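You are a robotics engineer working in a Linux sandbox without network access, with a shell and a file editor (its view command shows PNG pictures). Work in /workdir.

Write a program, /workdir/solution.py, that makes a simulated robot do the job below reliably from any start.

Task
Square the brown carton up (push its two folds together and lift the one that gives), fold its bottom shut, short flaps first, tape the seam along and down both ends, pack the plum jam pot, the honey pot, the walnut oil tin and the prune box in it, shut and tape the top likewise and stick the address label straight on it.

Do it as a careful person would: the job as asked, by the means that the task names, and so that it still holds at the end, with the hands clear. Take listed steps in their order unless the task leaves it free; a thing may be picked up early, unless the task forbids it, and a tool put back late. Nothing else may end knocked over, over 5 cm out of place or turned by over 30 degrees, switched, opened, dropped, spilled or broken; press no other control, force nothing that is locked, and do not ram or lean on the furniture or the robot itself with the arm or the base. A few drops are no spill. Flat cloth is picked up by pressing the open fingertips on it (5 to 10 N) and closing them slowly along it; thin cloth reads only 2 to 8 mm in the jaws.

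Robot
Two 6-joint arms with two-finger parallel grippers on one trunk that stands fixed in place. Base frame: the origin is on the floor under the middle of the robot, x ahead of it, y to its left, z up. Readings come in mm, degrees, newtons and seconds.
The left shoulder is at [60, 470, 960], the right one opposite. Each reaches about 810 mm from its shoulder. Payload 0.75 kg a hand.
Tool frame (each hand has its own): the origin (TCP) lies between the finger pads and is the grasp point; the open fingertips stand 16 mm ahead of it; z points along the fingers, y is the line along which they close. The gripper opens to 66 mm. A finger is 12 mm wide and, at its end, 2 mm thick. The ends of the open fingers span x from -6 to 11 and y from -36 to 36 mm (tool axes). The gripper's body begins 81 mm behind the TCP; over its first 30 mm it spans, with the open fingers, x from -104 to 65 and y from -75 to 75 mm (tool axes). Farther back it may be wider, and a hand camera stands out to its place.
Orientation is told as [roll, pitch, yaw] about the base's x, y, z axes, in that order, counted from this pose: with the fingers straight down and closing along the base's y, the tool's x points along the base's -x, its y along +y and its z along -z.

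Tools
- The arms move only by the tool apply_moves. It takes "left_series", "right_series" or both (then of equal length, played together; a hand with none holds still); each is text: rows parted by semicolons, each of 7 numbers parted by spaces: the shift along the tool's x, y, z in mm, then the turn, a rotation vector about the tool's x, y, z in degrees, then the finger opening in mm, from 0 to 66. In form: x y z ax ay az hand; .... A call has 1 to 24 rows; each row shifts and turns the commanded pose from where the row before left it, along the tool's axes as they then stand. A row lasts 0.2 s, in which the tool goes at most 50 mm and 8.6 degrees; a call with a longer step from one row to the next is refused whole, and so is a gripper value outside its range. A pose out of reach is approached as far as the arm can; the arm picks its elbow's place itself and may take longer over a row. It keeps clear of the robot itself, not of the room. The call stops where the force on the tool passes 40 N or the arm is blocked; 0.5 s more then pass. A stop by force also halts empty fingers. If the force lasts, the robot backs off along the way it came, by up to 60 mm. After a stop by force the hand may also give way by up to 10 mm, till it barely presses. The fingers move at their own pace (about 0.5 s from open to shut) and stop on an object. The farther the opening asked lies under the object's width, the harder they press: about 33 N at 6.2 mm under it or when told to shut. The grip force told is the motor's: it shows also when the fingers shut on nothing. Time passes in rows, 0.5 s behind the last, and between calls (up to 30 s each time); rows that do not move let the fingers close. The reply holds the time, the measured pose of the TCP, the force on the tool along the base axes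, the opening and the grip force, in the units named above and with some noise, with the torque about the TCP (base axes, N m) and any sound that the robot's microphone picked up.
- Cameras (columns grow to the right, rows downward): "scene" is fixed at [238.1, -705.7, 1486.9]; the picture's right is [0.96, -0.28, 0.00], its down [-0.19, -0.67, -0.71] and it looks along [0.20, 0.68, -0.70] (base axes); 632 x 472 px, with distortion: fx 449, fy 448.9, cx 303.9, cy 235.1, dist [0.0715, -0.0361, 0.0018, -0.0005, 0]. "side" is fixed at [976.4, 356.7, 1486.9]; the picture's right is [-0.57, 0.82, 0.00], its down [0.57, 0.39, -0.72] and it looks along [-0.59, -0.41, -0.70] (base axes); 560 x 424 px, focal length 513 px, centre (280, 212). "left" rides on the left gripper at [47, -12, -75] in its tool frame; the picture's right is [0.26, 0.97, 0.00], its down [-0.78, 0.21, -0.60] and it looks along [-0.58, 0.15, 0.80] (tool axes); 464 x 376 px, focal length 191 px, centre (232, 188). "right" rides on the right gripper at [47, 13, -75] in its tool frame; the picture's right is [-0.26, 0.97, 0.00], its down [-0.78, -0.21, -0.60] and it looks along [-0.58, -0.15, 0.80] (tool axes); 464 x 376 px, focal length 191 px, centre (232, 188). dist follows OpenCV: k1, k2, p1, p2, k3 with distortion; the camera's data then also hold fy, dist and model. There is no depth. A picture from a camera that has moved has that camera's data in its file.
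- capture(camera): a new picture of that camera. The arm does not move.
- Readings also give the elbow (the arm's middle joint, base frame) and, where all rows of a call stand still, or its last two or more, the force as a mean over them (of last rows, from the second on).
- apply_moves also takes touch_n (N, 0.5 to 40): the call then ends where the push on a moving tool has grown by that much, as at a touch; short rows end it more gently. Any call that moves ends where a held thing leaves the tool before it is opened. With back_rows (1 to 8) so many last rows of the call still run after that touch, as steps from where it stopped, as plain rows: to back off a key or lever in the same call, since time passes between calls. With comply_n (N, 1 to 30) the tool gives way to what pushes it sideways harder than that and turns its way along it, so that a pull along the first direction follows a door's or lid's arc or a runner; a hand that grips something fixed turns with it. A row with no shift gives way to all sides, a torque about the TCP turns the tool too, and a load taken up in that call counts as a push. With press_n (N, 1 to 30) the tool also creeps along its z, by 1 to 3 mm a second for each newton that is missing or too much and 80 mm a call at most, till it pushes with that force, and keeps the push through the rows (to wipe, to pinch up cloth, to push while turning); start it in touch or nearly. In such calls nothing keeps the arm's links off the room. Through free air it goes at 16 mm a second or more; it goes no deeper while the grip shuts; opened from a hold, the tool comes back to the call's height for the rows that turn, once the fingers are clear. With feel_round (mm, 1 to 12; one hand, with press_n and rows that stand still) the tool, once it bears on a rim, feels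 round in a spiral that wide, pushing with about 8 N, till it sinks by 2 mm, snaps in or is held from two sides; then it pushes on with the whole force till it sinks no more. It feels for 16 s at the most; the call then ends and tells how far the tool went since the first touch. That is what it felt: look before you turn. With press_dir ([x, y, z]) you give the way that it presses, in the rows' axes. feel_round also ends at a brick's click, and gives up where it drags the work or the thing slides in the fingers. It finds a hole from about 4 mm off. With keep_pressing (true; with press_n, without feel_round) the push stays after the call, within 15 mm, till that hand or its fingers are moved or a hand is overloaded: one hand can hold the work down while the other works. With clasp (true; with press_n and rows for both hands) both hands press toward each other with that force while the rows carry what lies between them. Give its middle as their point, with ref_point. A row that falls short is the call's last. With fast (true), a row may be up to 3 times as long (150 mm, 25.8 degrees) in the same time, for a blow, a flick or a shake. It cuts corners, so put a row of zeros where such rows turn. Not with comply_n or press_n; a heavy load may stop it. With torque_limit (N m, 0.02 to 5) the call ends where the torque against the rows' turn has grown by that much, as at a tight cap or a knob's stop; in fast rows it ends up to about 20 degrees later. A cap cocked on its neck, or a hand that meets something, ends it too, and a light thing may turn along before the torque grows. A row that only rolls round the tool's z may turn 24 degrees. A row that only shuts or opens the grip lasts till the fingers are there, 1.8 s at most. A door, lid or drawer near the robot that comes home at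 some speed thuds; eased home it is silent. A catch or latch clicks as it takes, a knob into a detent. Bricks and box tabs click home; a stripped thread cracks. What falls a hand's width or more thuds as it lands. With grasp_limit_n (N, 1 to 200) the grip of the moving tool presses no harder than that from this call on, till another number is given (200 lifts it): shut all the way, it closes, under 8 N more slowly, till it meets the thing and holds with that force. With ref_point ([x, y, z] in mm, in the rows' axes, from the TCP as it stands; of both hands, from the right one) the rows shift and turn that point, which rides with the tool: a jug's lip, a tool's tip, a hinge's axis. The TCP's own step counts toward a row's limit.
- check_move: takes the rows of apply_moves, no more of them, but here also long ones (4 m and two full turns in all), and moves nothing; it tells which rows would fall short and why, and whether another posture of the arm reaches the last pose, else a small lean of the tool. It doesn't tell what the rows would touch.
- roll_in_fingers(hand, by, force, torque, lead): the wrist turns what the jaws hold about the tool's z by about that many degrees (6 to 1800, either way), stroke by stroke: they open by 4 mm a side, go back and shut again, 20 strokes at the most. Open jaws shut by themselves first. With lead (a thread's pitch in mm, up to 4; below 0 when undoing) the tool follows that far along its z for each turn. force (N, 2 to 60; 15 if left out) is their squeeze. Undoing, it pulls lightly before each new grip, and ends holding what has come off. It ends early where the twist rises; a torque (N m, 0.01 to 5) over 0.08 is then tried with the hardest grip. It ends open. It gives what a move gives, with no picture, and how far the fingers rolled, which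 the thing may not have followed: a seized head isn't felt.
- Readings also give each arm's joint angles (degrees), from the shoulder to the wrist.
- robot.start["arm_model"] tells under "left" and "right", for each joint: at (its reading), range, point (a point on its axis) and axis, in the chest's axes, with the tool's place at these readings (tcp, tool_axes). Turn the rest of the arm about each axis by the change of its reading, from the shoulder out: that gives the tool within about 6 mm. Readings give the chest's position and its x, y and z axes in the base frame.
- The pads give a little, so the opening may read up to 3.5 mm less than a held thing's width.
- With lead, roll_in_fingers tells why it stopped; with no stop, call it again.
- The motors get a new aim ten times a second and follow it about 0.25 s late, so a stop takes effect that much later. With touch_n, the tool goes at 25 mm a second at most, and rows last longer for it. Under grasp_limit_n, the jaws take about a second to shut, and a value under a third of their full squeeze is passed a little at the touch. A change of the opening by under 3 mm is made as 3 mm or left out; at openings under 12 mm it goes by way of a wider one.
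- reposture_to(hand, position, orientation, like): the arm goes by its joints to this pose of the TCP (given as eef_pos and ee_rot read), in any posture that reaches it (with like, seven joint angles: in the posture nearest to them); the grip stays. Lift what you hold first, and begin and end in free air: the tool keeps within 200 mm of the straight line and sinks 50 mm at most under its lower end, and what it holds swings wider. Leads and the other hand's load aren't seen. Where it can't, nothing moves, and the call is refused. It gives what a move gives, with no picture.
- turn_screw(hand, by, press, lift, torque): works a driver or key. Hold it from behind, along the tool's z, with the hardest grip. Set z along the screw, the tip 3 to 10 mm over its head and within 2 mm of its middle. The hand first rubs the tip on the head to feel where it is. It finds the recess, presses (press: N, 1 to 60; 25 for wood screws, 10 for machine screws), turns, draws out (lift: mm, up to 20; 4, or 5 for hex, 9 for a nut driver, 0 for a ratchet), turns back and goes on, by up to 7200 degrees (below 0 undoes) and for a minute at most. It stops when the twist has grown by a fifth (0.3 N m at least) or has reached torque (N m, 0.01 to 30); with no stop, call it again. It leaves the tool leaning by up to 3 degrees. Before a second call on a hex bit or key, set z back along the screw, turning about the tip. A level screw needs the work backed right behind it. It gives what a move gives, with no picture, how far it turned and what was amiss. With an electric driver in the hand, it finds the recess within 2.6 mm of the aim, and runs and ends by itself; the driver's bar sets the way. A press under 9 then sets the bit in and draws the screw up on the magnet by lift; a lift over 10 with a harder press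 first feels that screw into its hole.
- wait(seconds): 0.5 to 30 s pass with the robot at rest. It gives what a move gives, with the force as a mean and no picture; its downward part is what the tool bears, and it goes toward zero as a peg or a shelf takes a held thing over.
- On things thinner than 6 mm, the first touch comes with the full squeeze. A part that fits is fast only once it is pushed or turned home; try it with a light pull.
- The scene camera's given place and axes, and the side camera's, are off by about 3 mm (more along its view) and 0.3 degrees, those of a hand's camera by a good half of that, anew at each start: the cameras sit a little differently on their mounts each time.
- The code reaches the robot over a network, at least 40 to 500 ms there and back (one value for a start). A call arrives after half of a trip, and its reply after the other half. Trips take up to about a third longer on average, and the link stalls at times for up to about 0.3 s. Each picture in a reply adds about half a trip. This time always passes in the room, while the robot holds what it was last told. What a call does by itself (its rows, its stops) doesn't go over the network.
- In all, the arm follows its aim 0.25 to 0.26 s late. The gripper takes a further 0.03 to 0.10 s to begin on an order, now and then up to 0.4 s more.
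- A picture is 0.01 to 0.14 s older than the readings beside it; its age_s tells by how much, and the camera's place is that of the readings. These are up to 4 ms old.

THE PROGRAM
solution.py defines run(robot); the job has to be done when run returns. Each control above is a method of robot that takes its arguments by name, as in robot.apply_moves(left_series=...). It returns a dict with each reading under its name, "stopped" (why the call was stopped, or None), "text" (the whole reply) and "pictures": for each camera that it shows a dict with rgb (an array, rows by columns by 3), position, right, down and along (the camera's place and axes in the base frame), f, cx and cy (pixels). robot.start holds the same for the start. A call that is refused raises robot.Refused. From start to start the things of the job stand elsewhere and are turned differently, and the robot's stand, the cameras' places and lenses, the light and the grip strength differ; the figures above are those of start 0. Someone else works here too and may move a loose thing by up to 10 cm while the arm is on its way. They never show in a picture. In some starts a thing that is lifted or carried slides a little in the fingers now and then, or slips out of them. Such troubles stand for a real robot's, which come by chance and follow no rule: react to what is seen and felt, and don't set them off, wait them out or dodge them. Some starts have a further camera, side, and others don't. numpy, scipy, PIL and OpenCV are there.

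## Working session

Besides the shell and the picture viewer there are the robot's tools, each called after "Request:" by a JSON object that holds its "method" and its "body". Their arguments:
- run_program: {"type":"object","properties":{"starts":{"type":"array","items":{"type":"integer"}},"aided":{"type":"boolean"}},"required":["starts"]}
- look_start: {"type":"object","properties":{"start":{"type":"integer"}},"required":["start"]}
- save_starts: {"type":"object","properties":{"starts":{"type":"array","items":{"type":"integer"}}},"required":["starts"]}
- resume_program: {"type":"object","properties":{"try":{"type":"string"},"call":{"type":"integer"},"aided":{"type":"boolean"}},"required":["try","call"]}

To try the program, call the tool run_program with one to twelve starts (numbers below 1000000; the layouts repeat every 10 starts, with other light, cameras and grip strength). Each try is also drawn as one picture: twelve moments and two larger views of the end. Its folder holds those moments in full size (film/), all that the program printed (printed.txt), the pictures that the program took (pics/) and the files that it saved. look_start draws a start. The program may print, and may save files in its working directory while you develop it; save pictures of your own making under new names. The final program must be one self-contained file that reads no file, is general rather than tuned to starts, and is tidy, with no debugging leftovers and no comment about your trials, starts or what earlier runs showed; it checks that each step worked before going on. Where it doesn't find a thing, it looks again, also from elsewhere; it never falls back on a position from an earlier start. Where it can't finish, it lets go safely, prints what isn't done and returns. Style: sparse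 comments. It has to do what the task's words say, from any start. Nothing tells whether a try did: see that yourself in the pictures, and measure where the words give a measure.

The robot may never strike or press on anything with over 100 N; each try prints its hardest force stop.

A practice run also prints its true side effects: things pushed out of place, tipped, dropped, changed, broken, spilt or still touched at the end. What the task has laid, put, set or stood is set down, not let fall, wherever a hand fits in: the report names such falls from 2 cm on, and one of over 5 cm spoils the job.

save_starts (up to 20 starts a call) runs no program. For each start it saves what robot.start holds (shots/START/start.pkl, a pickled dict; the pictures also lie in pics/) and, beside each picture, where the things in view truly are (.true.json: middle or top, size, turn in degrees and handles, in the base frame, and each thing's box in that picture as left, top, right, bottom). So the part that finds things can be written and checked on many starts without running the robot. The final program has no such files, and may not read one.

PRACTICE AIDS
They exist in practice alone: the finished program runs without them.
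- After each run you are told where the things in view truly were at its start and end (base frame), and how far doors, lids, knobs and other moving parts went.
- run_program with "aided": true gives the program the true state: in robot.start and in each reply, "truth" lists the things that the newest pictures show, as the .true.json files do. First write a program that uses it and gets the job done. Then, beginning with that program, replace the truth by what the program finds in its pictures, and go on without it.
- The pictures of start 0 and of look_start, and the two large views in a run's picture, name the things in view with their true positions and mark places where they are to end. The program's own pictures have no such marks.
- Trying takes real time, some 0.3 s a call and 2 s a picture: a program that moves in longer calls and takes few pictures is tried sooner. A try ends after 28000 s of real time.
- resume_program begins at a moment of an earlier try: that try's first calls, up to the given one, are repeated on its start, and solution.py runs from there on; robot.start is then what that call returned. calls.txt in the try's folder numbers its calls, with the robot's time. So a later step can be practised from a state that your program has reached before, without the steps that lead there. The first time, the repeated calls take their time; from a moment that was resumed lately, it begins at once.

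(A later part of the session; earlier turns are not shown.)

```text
truly, at the start (base frame, mm): brown carton middle [473.0, 35.0, 742.0], turned -90.0 degrees; plum jam pot middle [363.0, 393.0, 771.0], turned -31.0 degrees; brown carton inside top [428.0, 35.0, 818.0], turned -90.0 degrees; honey pot middle [386.0, 303.0, 771.0], turned -84.0 degrees; walnut oil tin middle [534.0, 261.0, 770.0], turned -46.0 degrees; prune box middle [548.0, 369.0, 760.0], turned -64.0 degrees; address label middle [410.0, -340.0, 815.0], turned -90.0 degrees; brown carton back bottom flap middle [384.0, -115.0, 751.0], turned to 0.0 degrees (shut 90.0, open 0.0); brown carton front bottom flap middle [384.0, 35.0, 742.0], turned to 0.0 degrees (shut 90.0, open 0.0); brown carton left bottom flap middle [388.0, 70.0, 748.0], turned to 0.0 degrees (shut 90.0, open 0.0); brown carton back wall middle [473.0, -115.0, 751.0], turned to 178.0 degrees (shut 90.0, open 0.0); brown carton left wall middle [473.0, 70.0, 748.0], turned to 2.0 degrees (shut 90.0, open 0.0); brown carton back top flap middle [562.0, -115.0, 751.0], turned to 0.0 degrees (shut 90.0, open 0.0); brown carton front top flap middle [562.0, 35.0, 742.0], turned to 0.0 degrees (shut 90.0, open 0.0); brown carton left top flap middle [558.0, 70.0, 748.0], turned to 0.0 degrees (shut 90.0, open 0.0); label feeder middle [436.0, -340.0, 777.0], turned -90.0 degrees
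truly, at the end (base frame, mm): brown carton middle [448.0, -15.0, 792.0], turned -130.0 degrees; address label middle [409.0, 12.0, 845.0], turned -41.0 degrees; brown carton right top flap middle [338.0, -23.0, 839.0], turned to 90.0 degrees (shut 90.0, open 0.0); brown carton right wall middle [314.0, -53.0, 792.0], turned to 87.4 degrees (shut 90.0, open 0.0); brown carton back top flap middle [355.0, 55.0, 843.0], turned to 90.0 degrees (shut 90.0, open 0.0); brown carton front top flap middle [418.0, 10.0, 843.0], turned to 90.3 degrees (shut 90.0, open 0.0); brown carton left top flap middle [436.0, 88.0, 839.0], turned to 90.0 degrees (shut 90.0, open 0.0); brown carton back wall middle [326.0, 80.0, 792.0], turned to 92.6 degrees (shut 90.0, open 0.0); brown carton left wall middle [459.0, 118.0, 792.0], turned to 87.4 degrees (shut 90.0, open 0.0); label feeder middle [436.0, -340.0, 777.0], turned -90.0 degrees; red tape gun middle [657.0, 213.0, 769.0], turned -91.0 degrees
truly, parts that move: brown carton back bottom flap turns from 90 (shut) to 0 (open) degrees: 0 at the start, -91.5 to 90.3 on the way, 90 at the end; brown carton front bottom flap turns from 90 (shut) to 0 (open) degrees: 0 at the start, -71.7 to 90.3 on the way, 90 at the end; brown carton left bottom flap turns from 90 (shut) to 0 (open) degrees: 0 at the start, 0 to 109.7 on the way, 89.7 at the end; brown carton back wall turns from 90 (shut) to 0 (open) degrees: 178 at the start, 45 to 178 on the way, 92.6 at the end; brown carton left wall turns from 90 (shut) to 0 (open) degrees: 2 at the start, 2 to 135 on the way, 87.4 at the end; brown carton back top flap turns from 90 (shut) to 0 (open) degrees: 0 at the start, -76 to 90.3 on the way, 90 at the end; brown carton front top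 flap turns from 90 (shut) to 0 (open) degrees: 0 at the start, -80.4 to 90.3 on the way, 90.3 at the end; brown carton left top flap turns from 90 (shut) to 0 (open) degrees: 0 at the start, -75.3 to 111.4 on the way, 90 at the end
The carton is packed, taped and labelled.

start 502: the program ran to its end; ended at 1137 s after 890 calls; force stops 0; side effects: none; picture: runs/097_start502/film.png
truly, at the start (base frame, mm): plum jam pot middle [564.0, 254.0, 771.0], turned 180.0 degrees; brown carton inside top [428.0, 35.0, 818.0], turned -90.0 degrees; honey pot middle [377.0, 349.0, 771.0], turned -55.0 degrees; walnut oil tin middle [460.0, 241.0, 770.0], turned -15.0 degrees; prune box middle [555.0, 368.0, 760.0], turned 44.0 degrees; address label middle [410.0, -340.0, 815.0], turned -90.0 degrees; brown carton back bottom flap middle [384.0, -115.0, 751.0], turned to 0.0 degrees (shut 90.0, open 0.0); brown carton left bottom flap middle [388.0, 70.0, 748.0], turned to 0.0 degrees (shut 90.0, open 0.0); brown carton front bottom flap middle [384.0, 35.0, 742.0], turned to 0.0 degrees (shut 90.0, open 0.0); brown carton right bottom flap middle [388.0, -150.0, 744.0], turned to -0.0 degrees (shut 90.0, open 0.0); brown carton left wall middle [473.0, 70.0, 748.0], turned to 2.0 degrees (shut 90.0, open 0.0); brown carton back wall middle [473.0, -115.0, 751.0], turned to 178.0 degrees (shut 90.0, open 0.0); brown carton right wall middle [473.0, -150.0, 744.0], turned to 2.0 degrees (shut 90.0, open 0.0); brown carton left top flap middle [558.0, 70.0, 748.0], turned to 0.0 degrees (shut 90.0, open 0.0); brown carton front top flap middle [562.0, 35.0, 742.0], turned to 0.0 degrees (shut 90.0, open 0.0); brown carton back top flap middle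 [562.0, -115.0, 751.0], turned to 0.0 degrees (shut 90.0, open 0.0)
truly, at the end (base frame, mm): brown carton middle [448.0, -17.0, 792.0], turned -130.0 degrees; address label middle [412.0, 8.0, 845.0], turned -40.0 degrees; brown carton right top flap middle [338.0, -25.0, 839.0], turned to 90.0 degrees (shut 90.0, open 0.0); brown carton right wall middle [315.0, -55.0, 792.0], turned to 87.4 degrees (shut 90.0, open 0.0); brown carton back top flap middle [355.0, 52.0, 843.0], turned to 90.0 degrees (shut 90.0, open 0.0); brown carton front top flap middle [418.0, 8.0, 843.0], turned to 90.3 degrees (shut 90.0, open 0.0); brown carton left top flap middle [436.0, 85.0, 839.0], turned to 90.0 degrees (shut 90.0, open 0.0); brown carton back wall middle [326.0, 77.0, 792.0], turned to 92.6 degrees (shut 90.0, open 0.0); brown carton left wall middle [459.0, 116.0, 792.0], turned to 87.4 degrees (shut 90.0, open 0.0); brown carton back bottom flap middle [355.0, 52.0, 742.0], turned to 90.0 degrees (shut 90.0, open 0.0); label feeder middle [436.0, -340.0, 777.0], turned -90.0 degrees; red tape gun middle [659.0, 214.0, 769.0], turned -90.0 degrees
truly, parts that move: brown carton back bottom flap turns from 90 (shut) to 0 (open) degrees: 0 at the start, -94.8 to 90.3 on the way, 90 at the end; brown carton left bottom flap turns from 90 (shut) to 0 (open) degrees: 0 at the start, 0 to 107.6 on the way, 89.7 at the end; brown carton front bottom flap turns from 90 (shut) to 0 (open) degrees: 0 at the start, -72.2 to 90.3 on the way, 90 at the end; brown carton right bottom flap turns from 90 (shut) to 0 (open) degrees: -0 at the start, -20.3 to 113.5 on the way, 89.7 at the end; brown carton left wall turns from 90 (shut) to 0 (open) degrees: 2 at the start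, 2 to 135 on the way, 87.4 at the end; brown carton back wall turns from 90 (shut) to 0 (open) degrees: 178 at the start, 45 to 178 on the way, 92.6 at the end; brown carton right wall turns from 90 (shut) to 0 (open) degrees: 2 at the start, 2 to 135 on the way, 87.4 at the end; brown carton left top flap turns from 90 (shut) to 0 (open) degrees: 0 at the start, -76.9 to 111.9 on the way, 90 at the end
The carton is packed, taped and labelled.

start 503: the program ran to its end; ended at 1188 s after 890 calls; force stops 0; side effects: none; picture: runs/097_start503/film.png
truly, at the start (base frame, mm): brown carton middle [473.0, 35.0, 742.0], turned -90.0 degrees; plum jam pot middle [407.0, 255.0, 771.0], turned -152.0 degrees; brown carton inside top [428.0, 35.0, 818.0], turned -90.0 degrees; honey pot middle [384.0, 364.0, 771.0], turned 133.0 degrees; walnut oil tin middle [505.0, 248.0, 770.0], turned 145.0 degrees; prune box middle [498.0, 345.0, 760.0], turned 54.0 degrees; address label middle [410.0, -340.0, 815.0], turned -90.0 degrees; brown carton back bottom flap middle [384.0, -115.0, 751.0], turned to 0.0 degrees (shut 90.0, open 0.0); brown carton front bottom flap middle [384.0, 35.0, 742.0], turned to 0.0 degrees (shut 90.0, open 0.0); brown carton left bottom flap middle [388.0, 70.0, 748.0], turned to 0.0 degrees (shut 90.0, open 0.0); brown carton right bottom flap middle [388.0, -150.0, 744.0], turned to -0.0 degrees (shut 90.0, open 0.0); brown carton back wall middle [473.0, -115.0, 751.0], turned to 178.0 degrees (shut 90.0, open 0.0); brown carton left wall middle [473.0, 70.0, 748.0], turned to 2.0 degrees (shut 90.0, open 0.0); brown carton right wall middle [473.0, -150.0, 744.0], turned to 2.0 degrees (shut 90.0, open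 0.0); brown carton back top flap middle [562.0, -115.0, 751.0], turned to 0.0 degrees (shut 90.0, open 0.0); brown carton front top flap middle [562.0, 35.0, 742.0], turned to 0.0 degrees (shut 90.0, open 0.0)
truly, at the end (base frame, mm): brown carton middle [451.0, -13.0, 792.0], turned -130.0 degrees; address label middle [414.0, 11.0, 845.0], turned -40.0 degrees; brown carton right top flap middle [342.0, -21.0, 839.0], turned to 90.0 degrees (shut 90.0, open 0.0); brown carton right wall middle [318.0, -51.0, 792.0], turned to 87.4 degrees (shut 90.0, open 0.0); brown carton back top flap middle [359.0, 57.0, 843.0], turned to 90.0 degrees (shut 90.0, open 0.0); brown carton front top flap middle [422.0, 12.0, 843.0], turned to 90.3 degrees (shut 90.0, open 0.0); brown carton left top flap middle [439.0, 89.0, 839.0], turned to 90.0 degrees (shut 90.0, open 0.0); brown carton back wall middle [330.0, 81.0, 792.0], turned to 92.6 degrees (shut 90.0, open 0.0); brown carton left wall middle [463.0, 119.0, 792.0], turned to 87.4 degrees (shut 90.0, open 0.0); label feeder middle [436.0, -340.0, 777.0], turned -90.0 degrees
truly, parts that move: brown carton back bottom flap turns from 90 (shut) to 0 (open) degrees: 0 at the start, -93.6 to 90.3 on the way, 90 at the end; brown carton front bottom flap turns from 90 (shut) to 0 (open) degrees: 0 at the start, -72.5 to 90.3 on the way, 90 at the end; brown carton left bottom flap turns from 90 (shut) to 0 (open) degrees: 0 at the start, 0 to 113.8 on the way, 89.7 at the end; brown carton right bottom flap turns from 90 (shut) to 0 (open) degrees: -0 at the start, -20.9 to 112.3 on the way, 89.7 at the end; brown carton back wall turns from 90 (shut) to 0 (open) degrees: 178 at the start, 45 to 178 on the way,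 92.6 at the end; brown carton left wall turns from 90 (shut) to 0 (open) degrees: 2 at the start, 2 to 135 on the way, 87.4 at the end; brown carton right wall turns from 90 (shut) to 0 (open) degrees: 2 at the start, 2 to 135 on the way, 87.4 at the end; brown carton back top flap turns from 90 (shut) to 0 (open) degrees: 0 at the start, -76 to 90.3 on the way, 90 at the end
The carton is packed, taped and labelled.

start 504: the program ran to its end; ended at 1104 s after 889 calls; force stops 0; side effects: none; picture: runs/097_start504/film.png
truly, at the start (base frame, mm): brown carton middle [473.0, 35.0, 742.0], turned -90.0 degrees; plum jam pot middle [413.0, 262.0, 771.0], turned 138.0 degrees; brown carton inside top [428.0, 35.0, 818.0], turned -90.0 degrees; honey pot middle [371.0, 371.0, 771.0], turned 111.0 degrees; walnut oil tin middle [539.0, 235.0, 770.0], turned -114.0 degrees; prune box middle [555.0, 368.0, 760.0], turned -115.0 degrees; address label middle [410.0, -340.0, 815.0], turned -90.0 degrees; brown carton back bottom flap middle [384.0, -115.0, 751.0], turned to 0.0 degrees (shut 90.0, open 0.0); brown carton front bottom flap middle [384.0, 35.0, 742.0], turned to 0.0 degrees (shut 90.0, open 0.0); brown carton left bottom flap middle [388.0, 70.0, 748.0], turned to 0.0 degrees (shut 90.0, open 0.0); brown carton right bottom flap middle [388.0, -150.0, 744.0], turned to -0.0 degrees (shut 90.0, open 0.0); brown carton back wall middle [473.0, -115.0, 751.0], turned to 178.0 degrees (shut 90.0, open 0.0); brown carton left wall middle [473.0, 70.0, 748.0], turned to 2.0 degrees (shut 90.0, open 0.0); brown carton right wall middle [473.0, -150.0, 744.0], turned to 2.0 degrees (shut 90.0, open 0.0); brown carton back top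 flap middle [562.0, -115.0, 751.0], turned to 0.0 degrees (shut 90.0, open 0.0); brown carton front top flap middle [562.0, 35.0, 742.0], turned to 0.0 degrees (shut 90.0, open 0.0)
truly, at the end (base frame, mm): brown carton middle [441.0, -18.0, 792.0], turned -131.0 degrees; address label middle [404.0, 8.0, 845.0], turned -41.0 degrees; brown carton right top flap middle [332.0, -24.0, 839.0], turned to 90.0 degrees (shut 90.0, open 0.0); brown carton right wall middle [308.0, -54.0, 792.0], turned to 87.4 degrees (shut 90.0, open 0.0); brown carton back top flap middle [350.0, 53.0, 843.0], turned to 90.0 degrees (shut 90.0, open 0.0); brown carton front top flap middle [413.0, 7.0, 843.0], turned to 90.3 degrees (shut 90.0, open 0.0); brown carton left top flap middle [431.0, 85.0, 839.0], turned to 90.0 degrees (shut 90.0, open 0.0); brown carton back wall middle [321.0, 78.0, 792.0], turned to 92.6 degrees (shut 90.0, open 0.0); brown carton left wall middle [455.0, 115.0, 792.0], turned to 87.4 degrees (shut 90.0, open 0.0); brown carton back bottom flap middle [350.0, 53.0, 742.0], turned to 90.0 degrees (shut 90.0, open 0.0); label feeder middle [436.0, -340.0, 777.0], turned -90.0 degrees
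truly, parts that move: brown carton back bottom flap turns from 90 (shut) to 0 (open) degrees: 0 at the start, -93.1 to 90.3 on the way, 90 at the end; brown carton front bottom flap turns from 90 (shut) to 0 (open) degrees: 0 at the start, -71.6 to 90.3 on the way, 90 at the end; brown carton left bottom flap turns from 90 (shut) to 0 (open) degrees: 0 at the start, 0 to 110 on the way, 89.7 at the end; brown carton right bottom flap turns from 90 (shut) to 0 (open) degrees: -0 at the start, -19.8 to 113.5 on the way, 89.7 at the end; brown carton back wall turns from 90 (shut) to 0 (open) degrees: 178 at the start, 45 to 178 on the way, 92.6 at the end; brown carton left wall turns from 90 (shut) to 0 (open) degrees: 2 at the start, 2 to 135 on the way, 87.4 at the end; brown carton right wall turns from 90 (shut) to 0 (open) degrees: 2 at the start, 2 to 135 on the way, 87.4 at the end; brown carton back top flap turns from 90 (shut) to 0 (open) degrees: 0 at the start, -77.2 to 90.3 on the way, 90 at the end
The carton is packed, taped and labelled.

start 505: the program ran to its end; ended at 1236 s after 888 calls; force stops 0; side effects: none; picture: runs/097_start505/film.png
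truly, at the start (base frame, mm): brown carton middle [432.0, 32.0, 742.0], turned -95.0 degrees; plum jam pot middle [418.0, 238.0, 771.0], turned 26.0 degrees; brown carton inside top [387.0, 36.0, 818.0], turned -95.0 degrees; honey pot middle [361.0, 328.0, 771.0], turned -90.0 degrees; walnut oil tin middle [554.0, 285.0, 770.0], turned -103.0 degrees; prune box middle [463.0, 385.0, 760.0], turned 128.0 degrees; address label middle [432.0, -349.0, 815.0], turned -84.0 degrees; brown carton back bottom flap middle [330.0, -109.0, 751.0], turned to 0.0 degrees (shut 90.0, open 0.0); brown carton front bottom flap middle [343.0, 40.0, 742.0], turned to 0.0 degrees (shut 90.0, open 0.0); brown carton back wall middle [418.0, -117.0, 751.0], turned to 178.0 degrees (shut 90.0, open 0.0); brown carton left bottom flap middle [350.0, 75.0, 748.0], turned to 0.0 degrees (shut 90.0, open 0.0); brown carton left wall middle [435.0, 67.0, 748.0], turned to 2.0 degrees (shut 90.0, open 0.0); brown carton back top flap middle [507.0, -125.0, 751.0], turned to 0.0 degrees (shut 90.0, open 0.0); brown carton front top flap middle [520.0, 24.0, 742.0], turned to 0.0 degrees (shut 90.0, open 0.0); brown carton left top flap middle [519.0, 59.0, 748.0], turned to 0.0 degrees (shut 90.0, open 0.0); label feeder middle [458.0, -346.0, 777.0], turned -84.0 degrees
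truly, at the end (base frame, mm): brown carton middle [460.0, -18.0, 792.0], turned -129.0 degrees; address label middle [423.0, 7.0, 845.0], turned -39.0 degrees; brown carton right top flap middle [350.0, -27.0, 839.0], turned to 90.0 degrees (shut 90.0, open 0.0); brown carton right wall middle [327.0, -58.0, 792.0], turned to 87.4 degrees (shut 90.0, open 0.0); brown carton back top flap middle [366.0, 50.0, 843.0], turned to 90.0 degrees (shut 90.0, open 0.0); brown carton front top flap middle [430.0, 6.0, 843.0], turned to 90.3 degrees (shut 90.0, open 0.0); brown carton left top flap middle [446.0, 84.0, 839.0], turned to 90.0 degrees (shut 90.0, open 0.0); brown carton back wall middle [337.0, 75.0, 792.0], turned to 92.6 degrees (shut 90.0, open 0.0); brown carton left wall middle [469.0, 115.0, 792.0], turned to 87.4 degrees (shut 90.0, open 0.0); label feeder middle [458.0, -346.0, 777.0], turned -84.0 degrees
truly, parts that move: brown carton back bottom flap turns from 90 (shut) to 0 (open) degrees: 0 at the start, -91.4 to 90.3 on the way, 90 at the end; brown carton front bottom flap turns from 90 (shut) to 0 (open) degrees: 0 at the start, -72.1 to 90.3 on the way, 90 at the end; brown carton back wall turns from 90 (shut) to 0 (open) degrees: 178 at the start, 45 to 178 on the way, 92.6 at the end; brown carton left bottom flap turns from 90 (shut) to 0 (open) degrees: 0 at the start, 0 to 112.1 on the way, 89.7 at the end; brown carton left wall turns from 90 (shut) to 0 (open) degrees: 2 at the start, 2 to 135 on the way, 87.4 at the end; brown carton back top flap turns from 90 (shut) to 0 (open) degrees: 0 at the start, -77.5 to 90.3 on the way, 90 at the end; brown carton front top flap turns from 90 (shut) to 0 (open) degrees: 0 at the start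, -80.9 to 90.3 on the way, 90.3 at the end; brown carton left top flap turns from 90 (shut) to 0 (open) degrees: 0 at the start, -76.7 to 113.8 on the way, 90 at the end
The carton is packed, taped and labelled.

start 506: the program ran to its end; ended at 1326 s after 894 calls; force stops 0; side effects: none; picture: runs/097_start506/film.png
truly, at the start (base frame, mm): brown carton middle [437.0, 58.0, 742.0], turned -84.0 degrees; plum jam pot middle [438.0, 317.0, 771.0], turned -175.0 degrees; brown carton inside top [392.0, 54.0, 818.0], turned -84.0 degrees; honey pot middle [326.0, 291.0, 771.0], turned -158.0 degrees; walnut oil tin middle [502.0, 234.0, 770.0], turned -131.0 degrees; prune box middle [528.0, 382.0, 760.0], turned 49.0 degrees; address label middle [413.0, -366.0, 815.0], turned -73.0 degrees; brown carton back bottom flap middle [364.0, -100.0, 751.0], turned to 0.0 degrees (shut 90.0, open 0.0); brown carton front bottom flap middle [348.0, 49.0, 742.0], turned to 0.0 degrees (shut 90.0, open 0.0); brown carton left bottom flap middle [348.0, 84.0, 748.0], turned to 0.0 degrees (shut 90.0, open 0.0); brown carton back wall middle [453.0, -91.0, 751.0], turned to 178.0 degrees (shut 90.0, open 0.0); brown carton left wall middle [433.0, 93.0, 748.0], turned to 2.0 degrees (shut 90.0, open 0.0); brown carton left top flap middle [517.0, 102.0, 748.0], turned to 0.0 degrees (shut 90.0, open 0.0); brown carton back top flap middle [541.0, -81.0, 751.0], turned to 0.0 degrees (shut 90.0, open 0.0); brown carton front top flap middle [525.0, 68.0, 742.0], turned to 0.0 degrees (shut 90.0, open 0.0); red tape gun middle [683.0, 228.0, 769.0], turned -89.0 degrees
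truly, at the end (base frame, mm): brown carton middle [460.0, -22.0, 792.0], turned -130.0 degrees; address label middle [422.0, 4.0, 846.0], turned -41.0 degrees; brown carton right top flap middle [350.0, -30.0, 839.0], turned to 90.0 degrees (shut 90.0, open 0.0); brown carton back top flap middle [368.0, 48.0, 843.0], turned to 90.0 degrees (shut 90.0, open 0.0); brown carton left top flap middle [448.0, 81.0, 839.0], turned to 90.0 degrees (shut 90.0, open 0.0); brown carton right wall middle [326.0, -60.0, 792.0], turned to 87.4 degrees (shut 90.0, open 0.0); brown carton front top flap middle [431.0, 3.0, 843.0], turned to 90.3 degrees (shut 90.0, open 0.0); brown carton back wall middle [338.0, 73.0, 792.0], turned to 92.6 degrees (shut 90.0, open 0.0); brown carton left wall middle [471.0, 111.0, 792.0], turned to 87.4 degrees (shut 90.0, open 0.0); label feeder middle [438.0, -358.0, 777.0], turned -73.0 degrees; red tape gun middle [663.0, 229.0, 769.0], turned -93.0 degrees
truly, parts that move: brown carton back bottom flap turns from 90 (shut) to 0 (open) degrees: 0 at the start, -91.7 to 90.3 on the way, 90 at the end; brown carton front bottom flap turns from 90 (shut) to 0 (open) degrees: 0 at the start, -72.2 to 90.3 on the way, 90 at the end; brown carton left bottom flap turns from 90 (shut) to 0 (open) degrees: 0 at the start, 0 to 111.8 on the way, 89.7 at the end; brown carton back wall turns from 90 (shut) to 0 (open) degrees: 178 at the start, 45 to 178 on the way, 92.6 at the end; brown carton left wall turns from 90 (shut) to 0 (open) degrees: 2 at the start, 2 to 135 on the way, 87.4 at the end; brown carton left top flap turns from 90 (shut) to 0 (open) degrees: 0 at the start, -76.8 to 112.1 on the way, 90 at the end; brown carton back top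 flap turns from 90 (shut) to 0 (open) degrees: 0 at the start, -79.1 to 90.3 on the way, 90 at the end; brown carton front top flap turns from 90 (shut) to 0 (open) degrees: 0 at the start, -82.2 to 90.3 on the way, 90.3 at the end
The carton is packed, taped and labelled.

start 507: the program ran to its end; ended at 1421 s after 899 calls; force stops 0; side effects: none; picture: runs/097_start507/film.png
truly, at the start (base frame, mm): brown carton middle [475.0, -4.0, 742.0], turned -83.0 degrees; plum jam pot middle [358.0, 233.0, 771.0], turned -127.0 degrees; brown carton inside top [431.0, -9.0, 818.0], turned -83.0 degrees; honey pot middle [412.0, 340.0, 771.0], turned 138.0 degrees; walnut oil tin middle [478.0, 235.0, 770.0], turned -14.0 degrees; prune box middle [559.0, 338.0, 760.0], turned -125.0 degrees; address label middle [496.0, -357.0, 815.0], turned -87.0 degrees; brown carton back bottom flap middle [404.0, -163.0, 751.0], turned to 0.0 degrees (shut 90.0, open 0.0); brown carton front bottom flap middle [387.0, -15.0, 742.0], turned to 0.0 degrees (shut 90.0, open 0.0); brown carton left bottom flap middle [386.0, 21.0, 748.0], turned to 0.0 degrees (shut 90.0, open 0.0); brown carton right bottom flap middle [413.0, -198.0, 744.0], turned to -0.0 degrees (shut 90.0, open 0.0); brown carton back wall middle [493.0, -153.0, 751.0], turned to 178.0 degrees (shut 90.0, open 0.0); brown carton left wall middle [471.0, 31.0, 748.0], turned to 2.0 degrees (shut 90.0, open 0.0); brown carton left top flap middle [555.0, 41.0, 748.0], turned to 0.0 degrees (shut 90.0, open 0.0); brown carton back top flap middle [581.0, -142.0, 751.0], turned to 0.0 degrees (shut 90.0, open 0.0); brown carton front top flap middle [563.0, 7.0, 742.0], turned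 to 0.0 degrees (shut 90.0, open 0.0)
truly, at the end (base frame, mm): brown carton middle [453.0, -15.0, 792.0], turned -130.0 degrees; address label middle [416.0, 10.0, 845.0], turned -40.0 degrees; brown carton right top flap middle [344.0, -24.0, 839.0], turned to 90.0 degrees (shut 90.0, open 0.0); brown carton right wall middle [320.0, -54.0, 792.0], turned to 87.4 degrees (shut 90.0, open 0.0); brown carton back top flap middle [360.0, 54.0, 843.0], turned to 90.0 degrees (shut 90.0, open 0.0); brown carton front top flap middle [424.0, 9.0, 843.0], turned to 90.3 degrees (shut 90.0, open 0.0); brown carton left top flap middle [441.0, 87.0, 839.0], turned to 90.0 degrees (shut 90.0, open 0.0); brown carton back wall middle [331.0, 78.0, 792.0], turned to 92.6 degrees (shut 90.0, open 0.0); brown carton left wall middle [464.0, 118.0, 792.0], turned to 87.4 degrees (shut 90.0, open 0.0); label feeder middle [522.0, -356.0, 777.0], turned -87.0 degrees
truly, parts that move: brown carton back bottom flap turns from 90 (shut) to 0 (open) degrees: 0 at the start, -94.8 to 90.3 on the way, 90 at the end; brown carton front bottom flap turns from 90 (shut) to 0 (open) degrees: 0 at the start, -71.8 to 90.3 on the way, 90 at the end; brown carton left bottom flap turns from 90 (shut) to 0 (open) degrees: 0 at the start, 0 to 109.9 on the way, 89.7 at the end; brown carton right bottom flap turns from 90 (shut) to 0 (open) degrees: -0 at the start, -20.3 to 115.4 on the way, 89.7 at the end; brown carton back wall turns from 90 (shut) to 0 (open) degrees: 178 at the start, 45 to 178 on the way, 92.6 at the end; brown carton left wall turns from 90 (shut) to 0 (open) degrees: 2 at the start, 2 to 135 on the way, 87.4 at the end; brown carton left top flap turns from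 90 (shut) to 0 (open) degrees: 0 at the start, -75.9 to 113.8 on the way, 90 at the end; brown carton back top flap turns from 90 (shut) to 0 (open) degrees: 0 at the start, -78.4 to 90.3 on the way, 90 at the end
The carton is packed, taped and labelled.

start 508: the program ran to its end; ended at 1484 s after 1057 calls; force stops 0; side effects: none; picture: runs/097_start508/film.png
truly, at the start (base frame, mm): brown carton middle [411.0, 33.0, 742.0], turned -90.0 degrees; plum jam pot middle [374.0, 249.0, 771.0], turned 139.0 degrees; brown carton inside top [367.0, 33.0, 818.0], turned -90.0 degrees; honey pot middle [379.0, 347.0, 771.0], turned -51.0 degrees; walnut oil tin middle [469.0, 249.0, 770.0], turned 35.0 degrees; prune box middle [576.0, 292.0, 760.0], turned 17.0 degrees; address label middle [518.0, -339.0, 815.0], turned -107.0 degrees; brown carton back bottom flap middle [323.0, -117.0, 751.0], turned to 0.0 degrees (shut 90.0, open 0.0); brown carton front bottom flap middle [323.0, 33.0, 742.0], turned to 0.0 degrees (shut 90.0, open 0.0); brown carton left bottom flap middle [326.0, 68.0, 748.0], turned to 0.0 degrees (shut 90.0, open 0.0); brown carton back wall middle [412.0, -116.0, 751.0], turned to 178.0 degrees (shut 90.0, open 0.0); brown carton left wall middle [411.0, 69.0, 748.0], turned to 2.0 degrees (shut 90.0, open 0.0); brown carton back top flap middle [501.0, -116.0, 751.0], turned to 0.0 degrees (shut 90.0, open 0.0); red tape gun middle [703.0, 218.0, 769.0], turned -93.0 degrees; brown carton front top flap middle [500.0, 34.0, 742.0], turned to 0.0 degrees (shut 90.0, open 0.0); brown carton left top flap middle [496.0, 69.0, 748.0], turned to 0.0 degrees (shut 90.0, open 0.0)
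truly, at the end (base frame, mm): brown carton middle [451.0, -20.0, 792.0], turned -130.0 degrees; address label middle [414.0, 6.0, 845.0], turned -41.0 degrees; brown carton right top flap middle [342.0, -28.0, 839.0], turned to 90.0 degrees (shut 90.0, open 0.0); brown carton right wall middle [318.0, -58.0, 792.0], turned to 87.6 degrees (shut 90.0, open 0.0); brown carton back top flap middle [359.0, 50.0, 843.0], turned to 90.0 degrees (shut 90.0, open 0.0); brown carton front top flap middle [422.0, 5.0, 843.0], turned to 90.3 degrees (shut 90.0, open 0.0); brown carton left top flap middle [439.0, 83.0, 839.0], turned to 90.0 degrees (shut 90.0, open 0.0); brown carton back wall middle [329.0, 74.0, 792.0], turned to 92.4 degrees (shut 90.0, open 0.0); brown carton left wall middle [462.0, 113.0, 792.0], turned to 87.6 degrees (shut 90.0, open 0.0); label feeder middle [543.0, -347.0, 777.0], turned -107.0 degrees
truly, parts that move: brown carton back bottom flap turns from 90 (shut) to 0 (open) degrees: 0 at the start, -93.9 to 90.3 on the way, 90 at the end; brown carton front bottom flap turns from 90 (shut) to 0 (open) degrees: 0 at the start, -71.8 to 90.3 on the way, 90 at the end; brown carton left bottom flap turns from 90 (shut) to 0 (open) degrees: 0 at the start, -0.3 to 109.7 on the way, 89.7 at the end; brown carton back wall turns from 90 (shut) to 0 (open) degrees: 178 at the start, 45 to 178 on the way, 92.4 at the end; brown carton left wall turns from 90 (shut) to 0 (open) degrees: 2 at the start, 2 to 135 on the way, 87.6 at the end; brown carton back top flap turns from 90 (shut) to 0 (open) degrees: 0 at the start, -78.5 to 90.3 on the way, 90 at the end; brown carton front top flap turns from 90 (shut) to 0 (open) degrees: 0 at the start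, -78.4 to 90.3 on the way, 90.3 at the end; brown carton left top flap turns from 90 (shut) to 0 (open) degrees: 0 at the start, -76.6 to 113.7 on the way, 90 at the end
The carton is packed, taped and labelled.

start 509: the program ran to its end; ended at 1297 s after 892 calls; force stops 0; side effects: none; picture: runs/097_start509/film.png
truly, at the start (base frame, mm): brown carton middle [444.0, 6.0, 742.0], turned -82.0 degrees; plum jam pot middle [325.0, 234.0, 771.0], turned 32.0 degrees; brown carton inside top [400.0, 0.0, 818.0], turned -82.0 degrees; honey pot middle [423.0, 269.0, 771.0], turned -94.0 degrees; walnut oil tin middle [532.0, 248.0, 770.0], turned 94.0 degrees; prune box middle [423.0, 367.0, 760.0], turned -140.0 degrees; address label middle [530.0, -350.0, 815.0], turned -100.0 degrees; brown carton front bottom flap middle [356.0, -7.0, 742.0], turned to 0.0 degrees (shut 90.0, open 0.0); brown carton left bottom flap middle [355.0, 29.0, 748.0], turned to 0.0 degrees (shut 90.0, open 0.0); brown carton back bottom flap middle [378.0, -155.0, 751.0], turned to 0.0 degrees (shut 90.0, open 0.0); brown carton left wall middle [439.0, 41.0, 748.0], turned to 2.0 degrees (shut 90.0, open 0.0); brown carton right bottom flap middle [387.0, -189.0, 744.0], turned to -0.0 degrees (shut 90.0, open 0.0); brown carton back wall middle [466.0, -142.0, 751.0], turned to 178.0 degrees (shut 90.0, open 0.0); brown carton right wall middle [471.0, -177.0, 744.0], turned to 2.0 degrees (shut 90.0, open 0.0); brown carton left top flap middle [523.0, 53.0, 748.0], turned to 0.0 degrees (shut 90.0, open 0.0); red tape gun middle [677.0, 216.0, 769.0], turned -85.0 degrees
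truly, at the end (base frame, mm): brown carton middle [464.0, -11.0, 792.0], turned -128.0 degrees; address label middle [428.0, 12.0, 845.0], turned -37.0 degrees; brown carton right top flap middle [356.0, -23.0, 839.0], turned to 90.0 degrees (shut 90.0, open 0.0); brown carton right wall middle [333.0, -54.0, 792.0], turned to 87.7 degrees (shut 90.0, open 0.0); brown carton back top flap middle [370.0, 55.0, 843.0], turned to 90.0 degrees (shut 90.0, open 0.0); brown carton front top flap middle [434.0, 13.0, 843.0], turned to 90.3 degrees (shut 90.0, open 0.0); brown carton left top flap middle [448.0, 92.0, 839.0], turned to 90.0 degrees (shut 90.0, open 0.0); brown carton back wall middle [339.0, 79.0, 792.0], turned to 92.3 degrees (shut 90.0, open 0.0); brown carton left wall middle [470.0, 123.0, 792.0], turned to 87.7 degrees (shut 90.0, open 0.0); label feeder middle [556.0, -354.0, 777.0], turned -100.0 degrees; red tape gun middle [671.0, 218.0, 769.0], turned -83.0 degrees
truly, parts that move: brown carton front bottom flap turns from 90 (shut) to 0 (open) degrees: 0 at the start, -72.9 to 90.3 on the way, 90 at the end; brown carton left bottom flap turns from 90 (shut) to 0 (open) degrees: 0 at the start, -0.8 to 112.8 on the way, 89.7 at the end; brown carton back bottom flap turns from 90 (shut) to 0 (open) degrees: 0 at the start, -93.6 to 90.3 on the way, 90 at the end; brown carton left wall turns from 90 (shut) to 0 (open) degrees: 2 at the start, 2 to 135 on the way, 87.7 at the end; brown carton right bottom flap turns from 90 (shut) to 0 (open) degrees: -0 at the start, -21 to 111.2 on the way, 89.7 at the end; brown carton back wall turns from 90 (shut) to 0 (open) degrees: 178 at the start, 45 to 178 on the way, 92.3 at the end; brown carton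 right wall turns from 90 (shut) to 0 (open) degrees: 2 at the start, 2 to 135 on the way, 87.7 at the end; brown carton left top flap turns from 90 (shut) to 0 (open) degrees: 0 at the start, -77 to 113.8 on the way, 90 at the end
The carton is packed, taped and labelled.
```

```bash
cd /workdir; cmp solution.py old/solution_097.py && echo same; OUT=tmp/a1.png python tmp/sheet.py 097 400 408 500 501 502 503; OUT=tmp/a2.png python tmp/sheet.py 097 504 505 506 507 508 509; cat tmp/sheet2.py | head -20; for s in 400 508 507 506; do echo $s; awk '{if($4=="capture" && p!="capture") printf "%s ",$1; p=$4}' runs/097_start$s/calls.txt; echo; done
```

```text
same
# contents just before the top is shut
exec(open('/workdir/tmp/sheet.py').read().split('rows=[]')[0])
cells=[]
for s in sys.argv[2:]:
    run=f'/workdir/runs/{sys.argv[1]}_start{s}'; L=pics(run,'left')
    near=lambda p,a,t=55:[(n,d) for n,d in L if np.linalg.norm(np.array(d['position'])-p)<t and np.array(d['along'])@a/np.linalg.norm(a)>0.96]
    n=[x for x in near((476,247,1000),(.6,-.5,-.6),40) if x[0]>600][0][0]
    best=[]
    for cam in ('scene','side','left','right'):
        for k,d in pics(run,cam):
            if n-12<=k<=n+1:
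                im=crop(run,k,cam,d,(395,28,800),115,230); h=cv2.cvtColor(im,cv2.COLOR_BGR2HSV)[40:190,40:190]
                g=((h[...,0]>35)&(h[...,0]<85)&(h[...,1]>90)).sum(); b=((h[...,0]>95)&(h[...,0]<125)&(h[...,1]>110)&(h[...,2]>70)).sum()
                best.append((g,b,im))
    cells+=[max(best,key=lambda x:x[0])[2],max(best,key=lambda x:x[1])[2]]
cells+=[0*cells[0]]*(-len(cells)%6)
cv2.imwrite('/workdir/tmp/a.png',np.vstack([np.hstack(cells[i:i+6]) for i in range(0,len(cells),6)]))
400
4 8 11 14 17 20 23 26 29 32 35 39 42 45 48 51 54 57 60 63 67 71 80 98 112 119 130 161 170 179 184 202 224 232 247 262 279 289 310 322 330 337 348 362 370 382 403 408 419 426 432 441 453 464 479 488 503 511 521 534 541 551 564 571 581 594 601 611 628 643 651 668 681 698 708 729 741 749 754 765 781 789 801 822 827 838 845 852 857 869 897 
508
4 8 11 14 17 20 23 26 29 32 35 39 42 45 48 51 54 57 60 63 67 71 84 102 116 123 134 165 174 182 187 205 227 235 250 264 281 291 311 323 331 337 349 364 372 382 394 403 408 412 414 430 445 455 473 485 493 500 511 527 535 547 568 573 586 594 600 610 622 633 648 657 672 680 690 703 710 720 733 740 750 764 771 782 795 803 820 834 851 861 882 894 902 907 918 933 941 953 974 979 990 997 1004 1009 1021 1049 
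507
4 8 11 14 17 20 23 26 29 32 35 39 42 45 48 51 54 57 60 63 67 71 83 101 115 122 133 164 173 182 187 205 227 235 250 265 282 292 313 325 333 340 350 364 372 384 405 410 422 429 435 444 456 467 482 491 506 514 524 537 544 547 557 570 577 588 601 608 612 624 637 645 662 676 693 703 724 736 744 749 760 775 783 795 816 821 832 839 846 851 863 891 
506
4 8 11 14 17 20 23 26 29 32 35 39 42 45 48 51 54 57 60 63 67 74 87 105 119 126 137 169 178 187 192 210 232 240 255 271 288 298 318 330 339 344 354 367 375 387 408 413 424 431 437 446 458 469 484 493 508 516 526 539 546 556 569 576 586 599 606 617 630 638 655 669 686 696 717 729 737 742 754 767 775 787 808 813 824 831 838 843 857 886 
```

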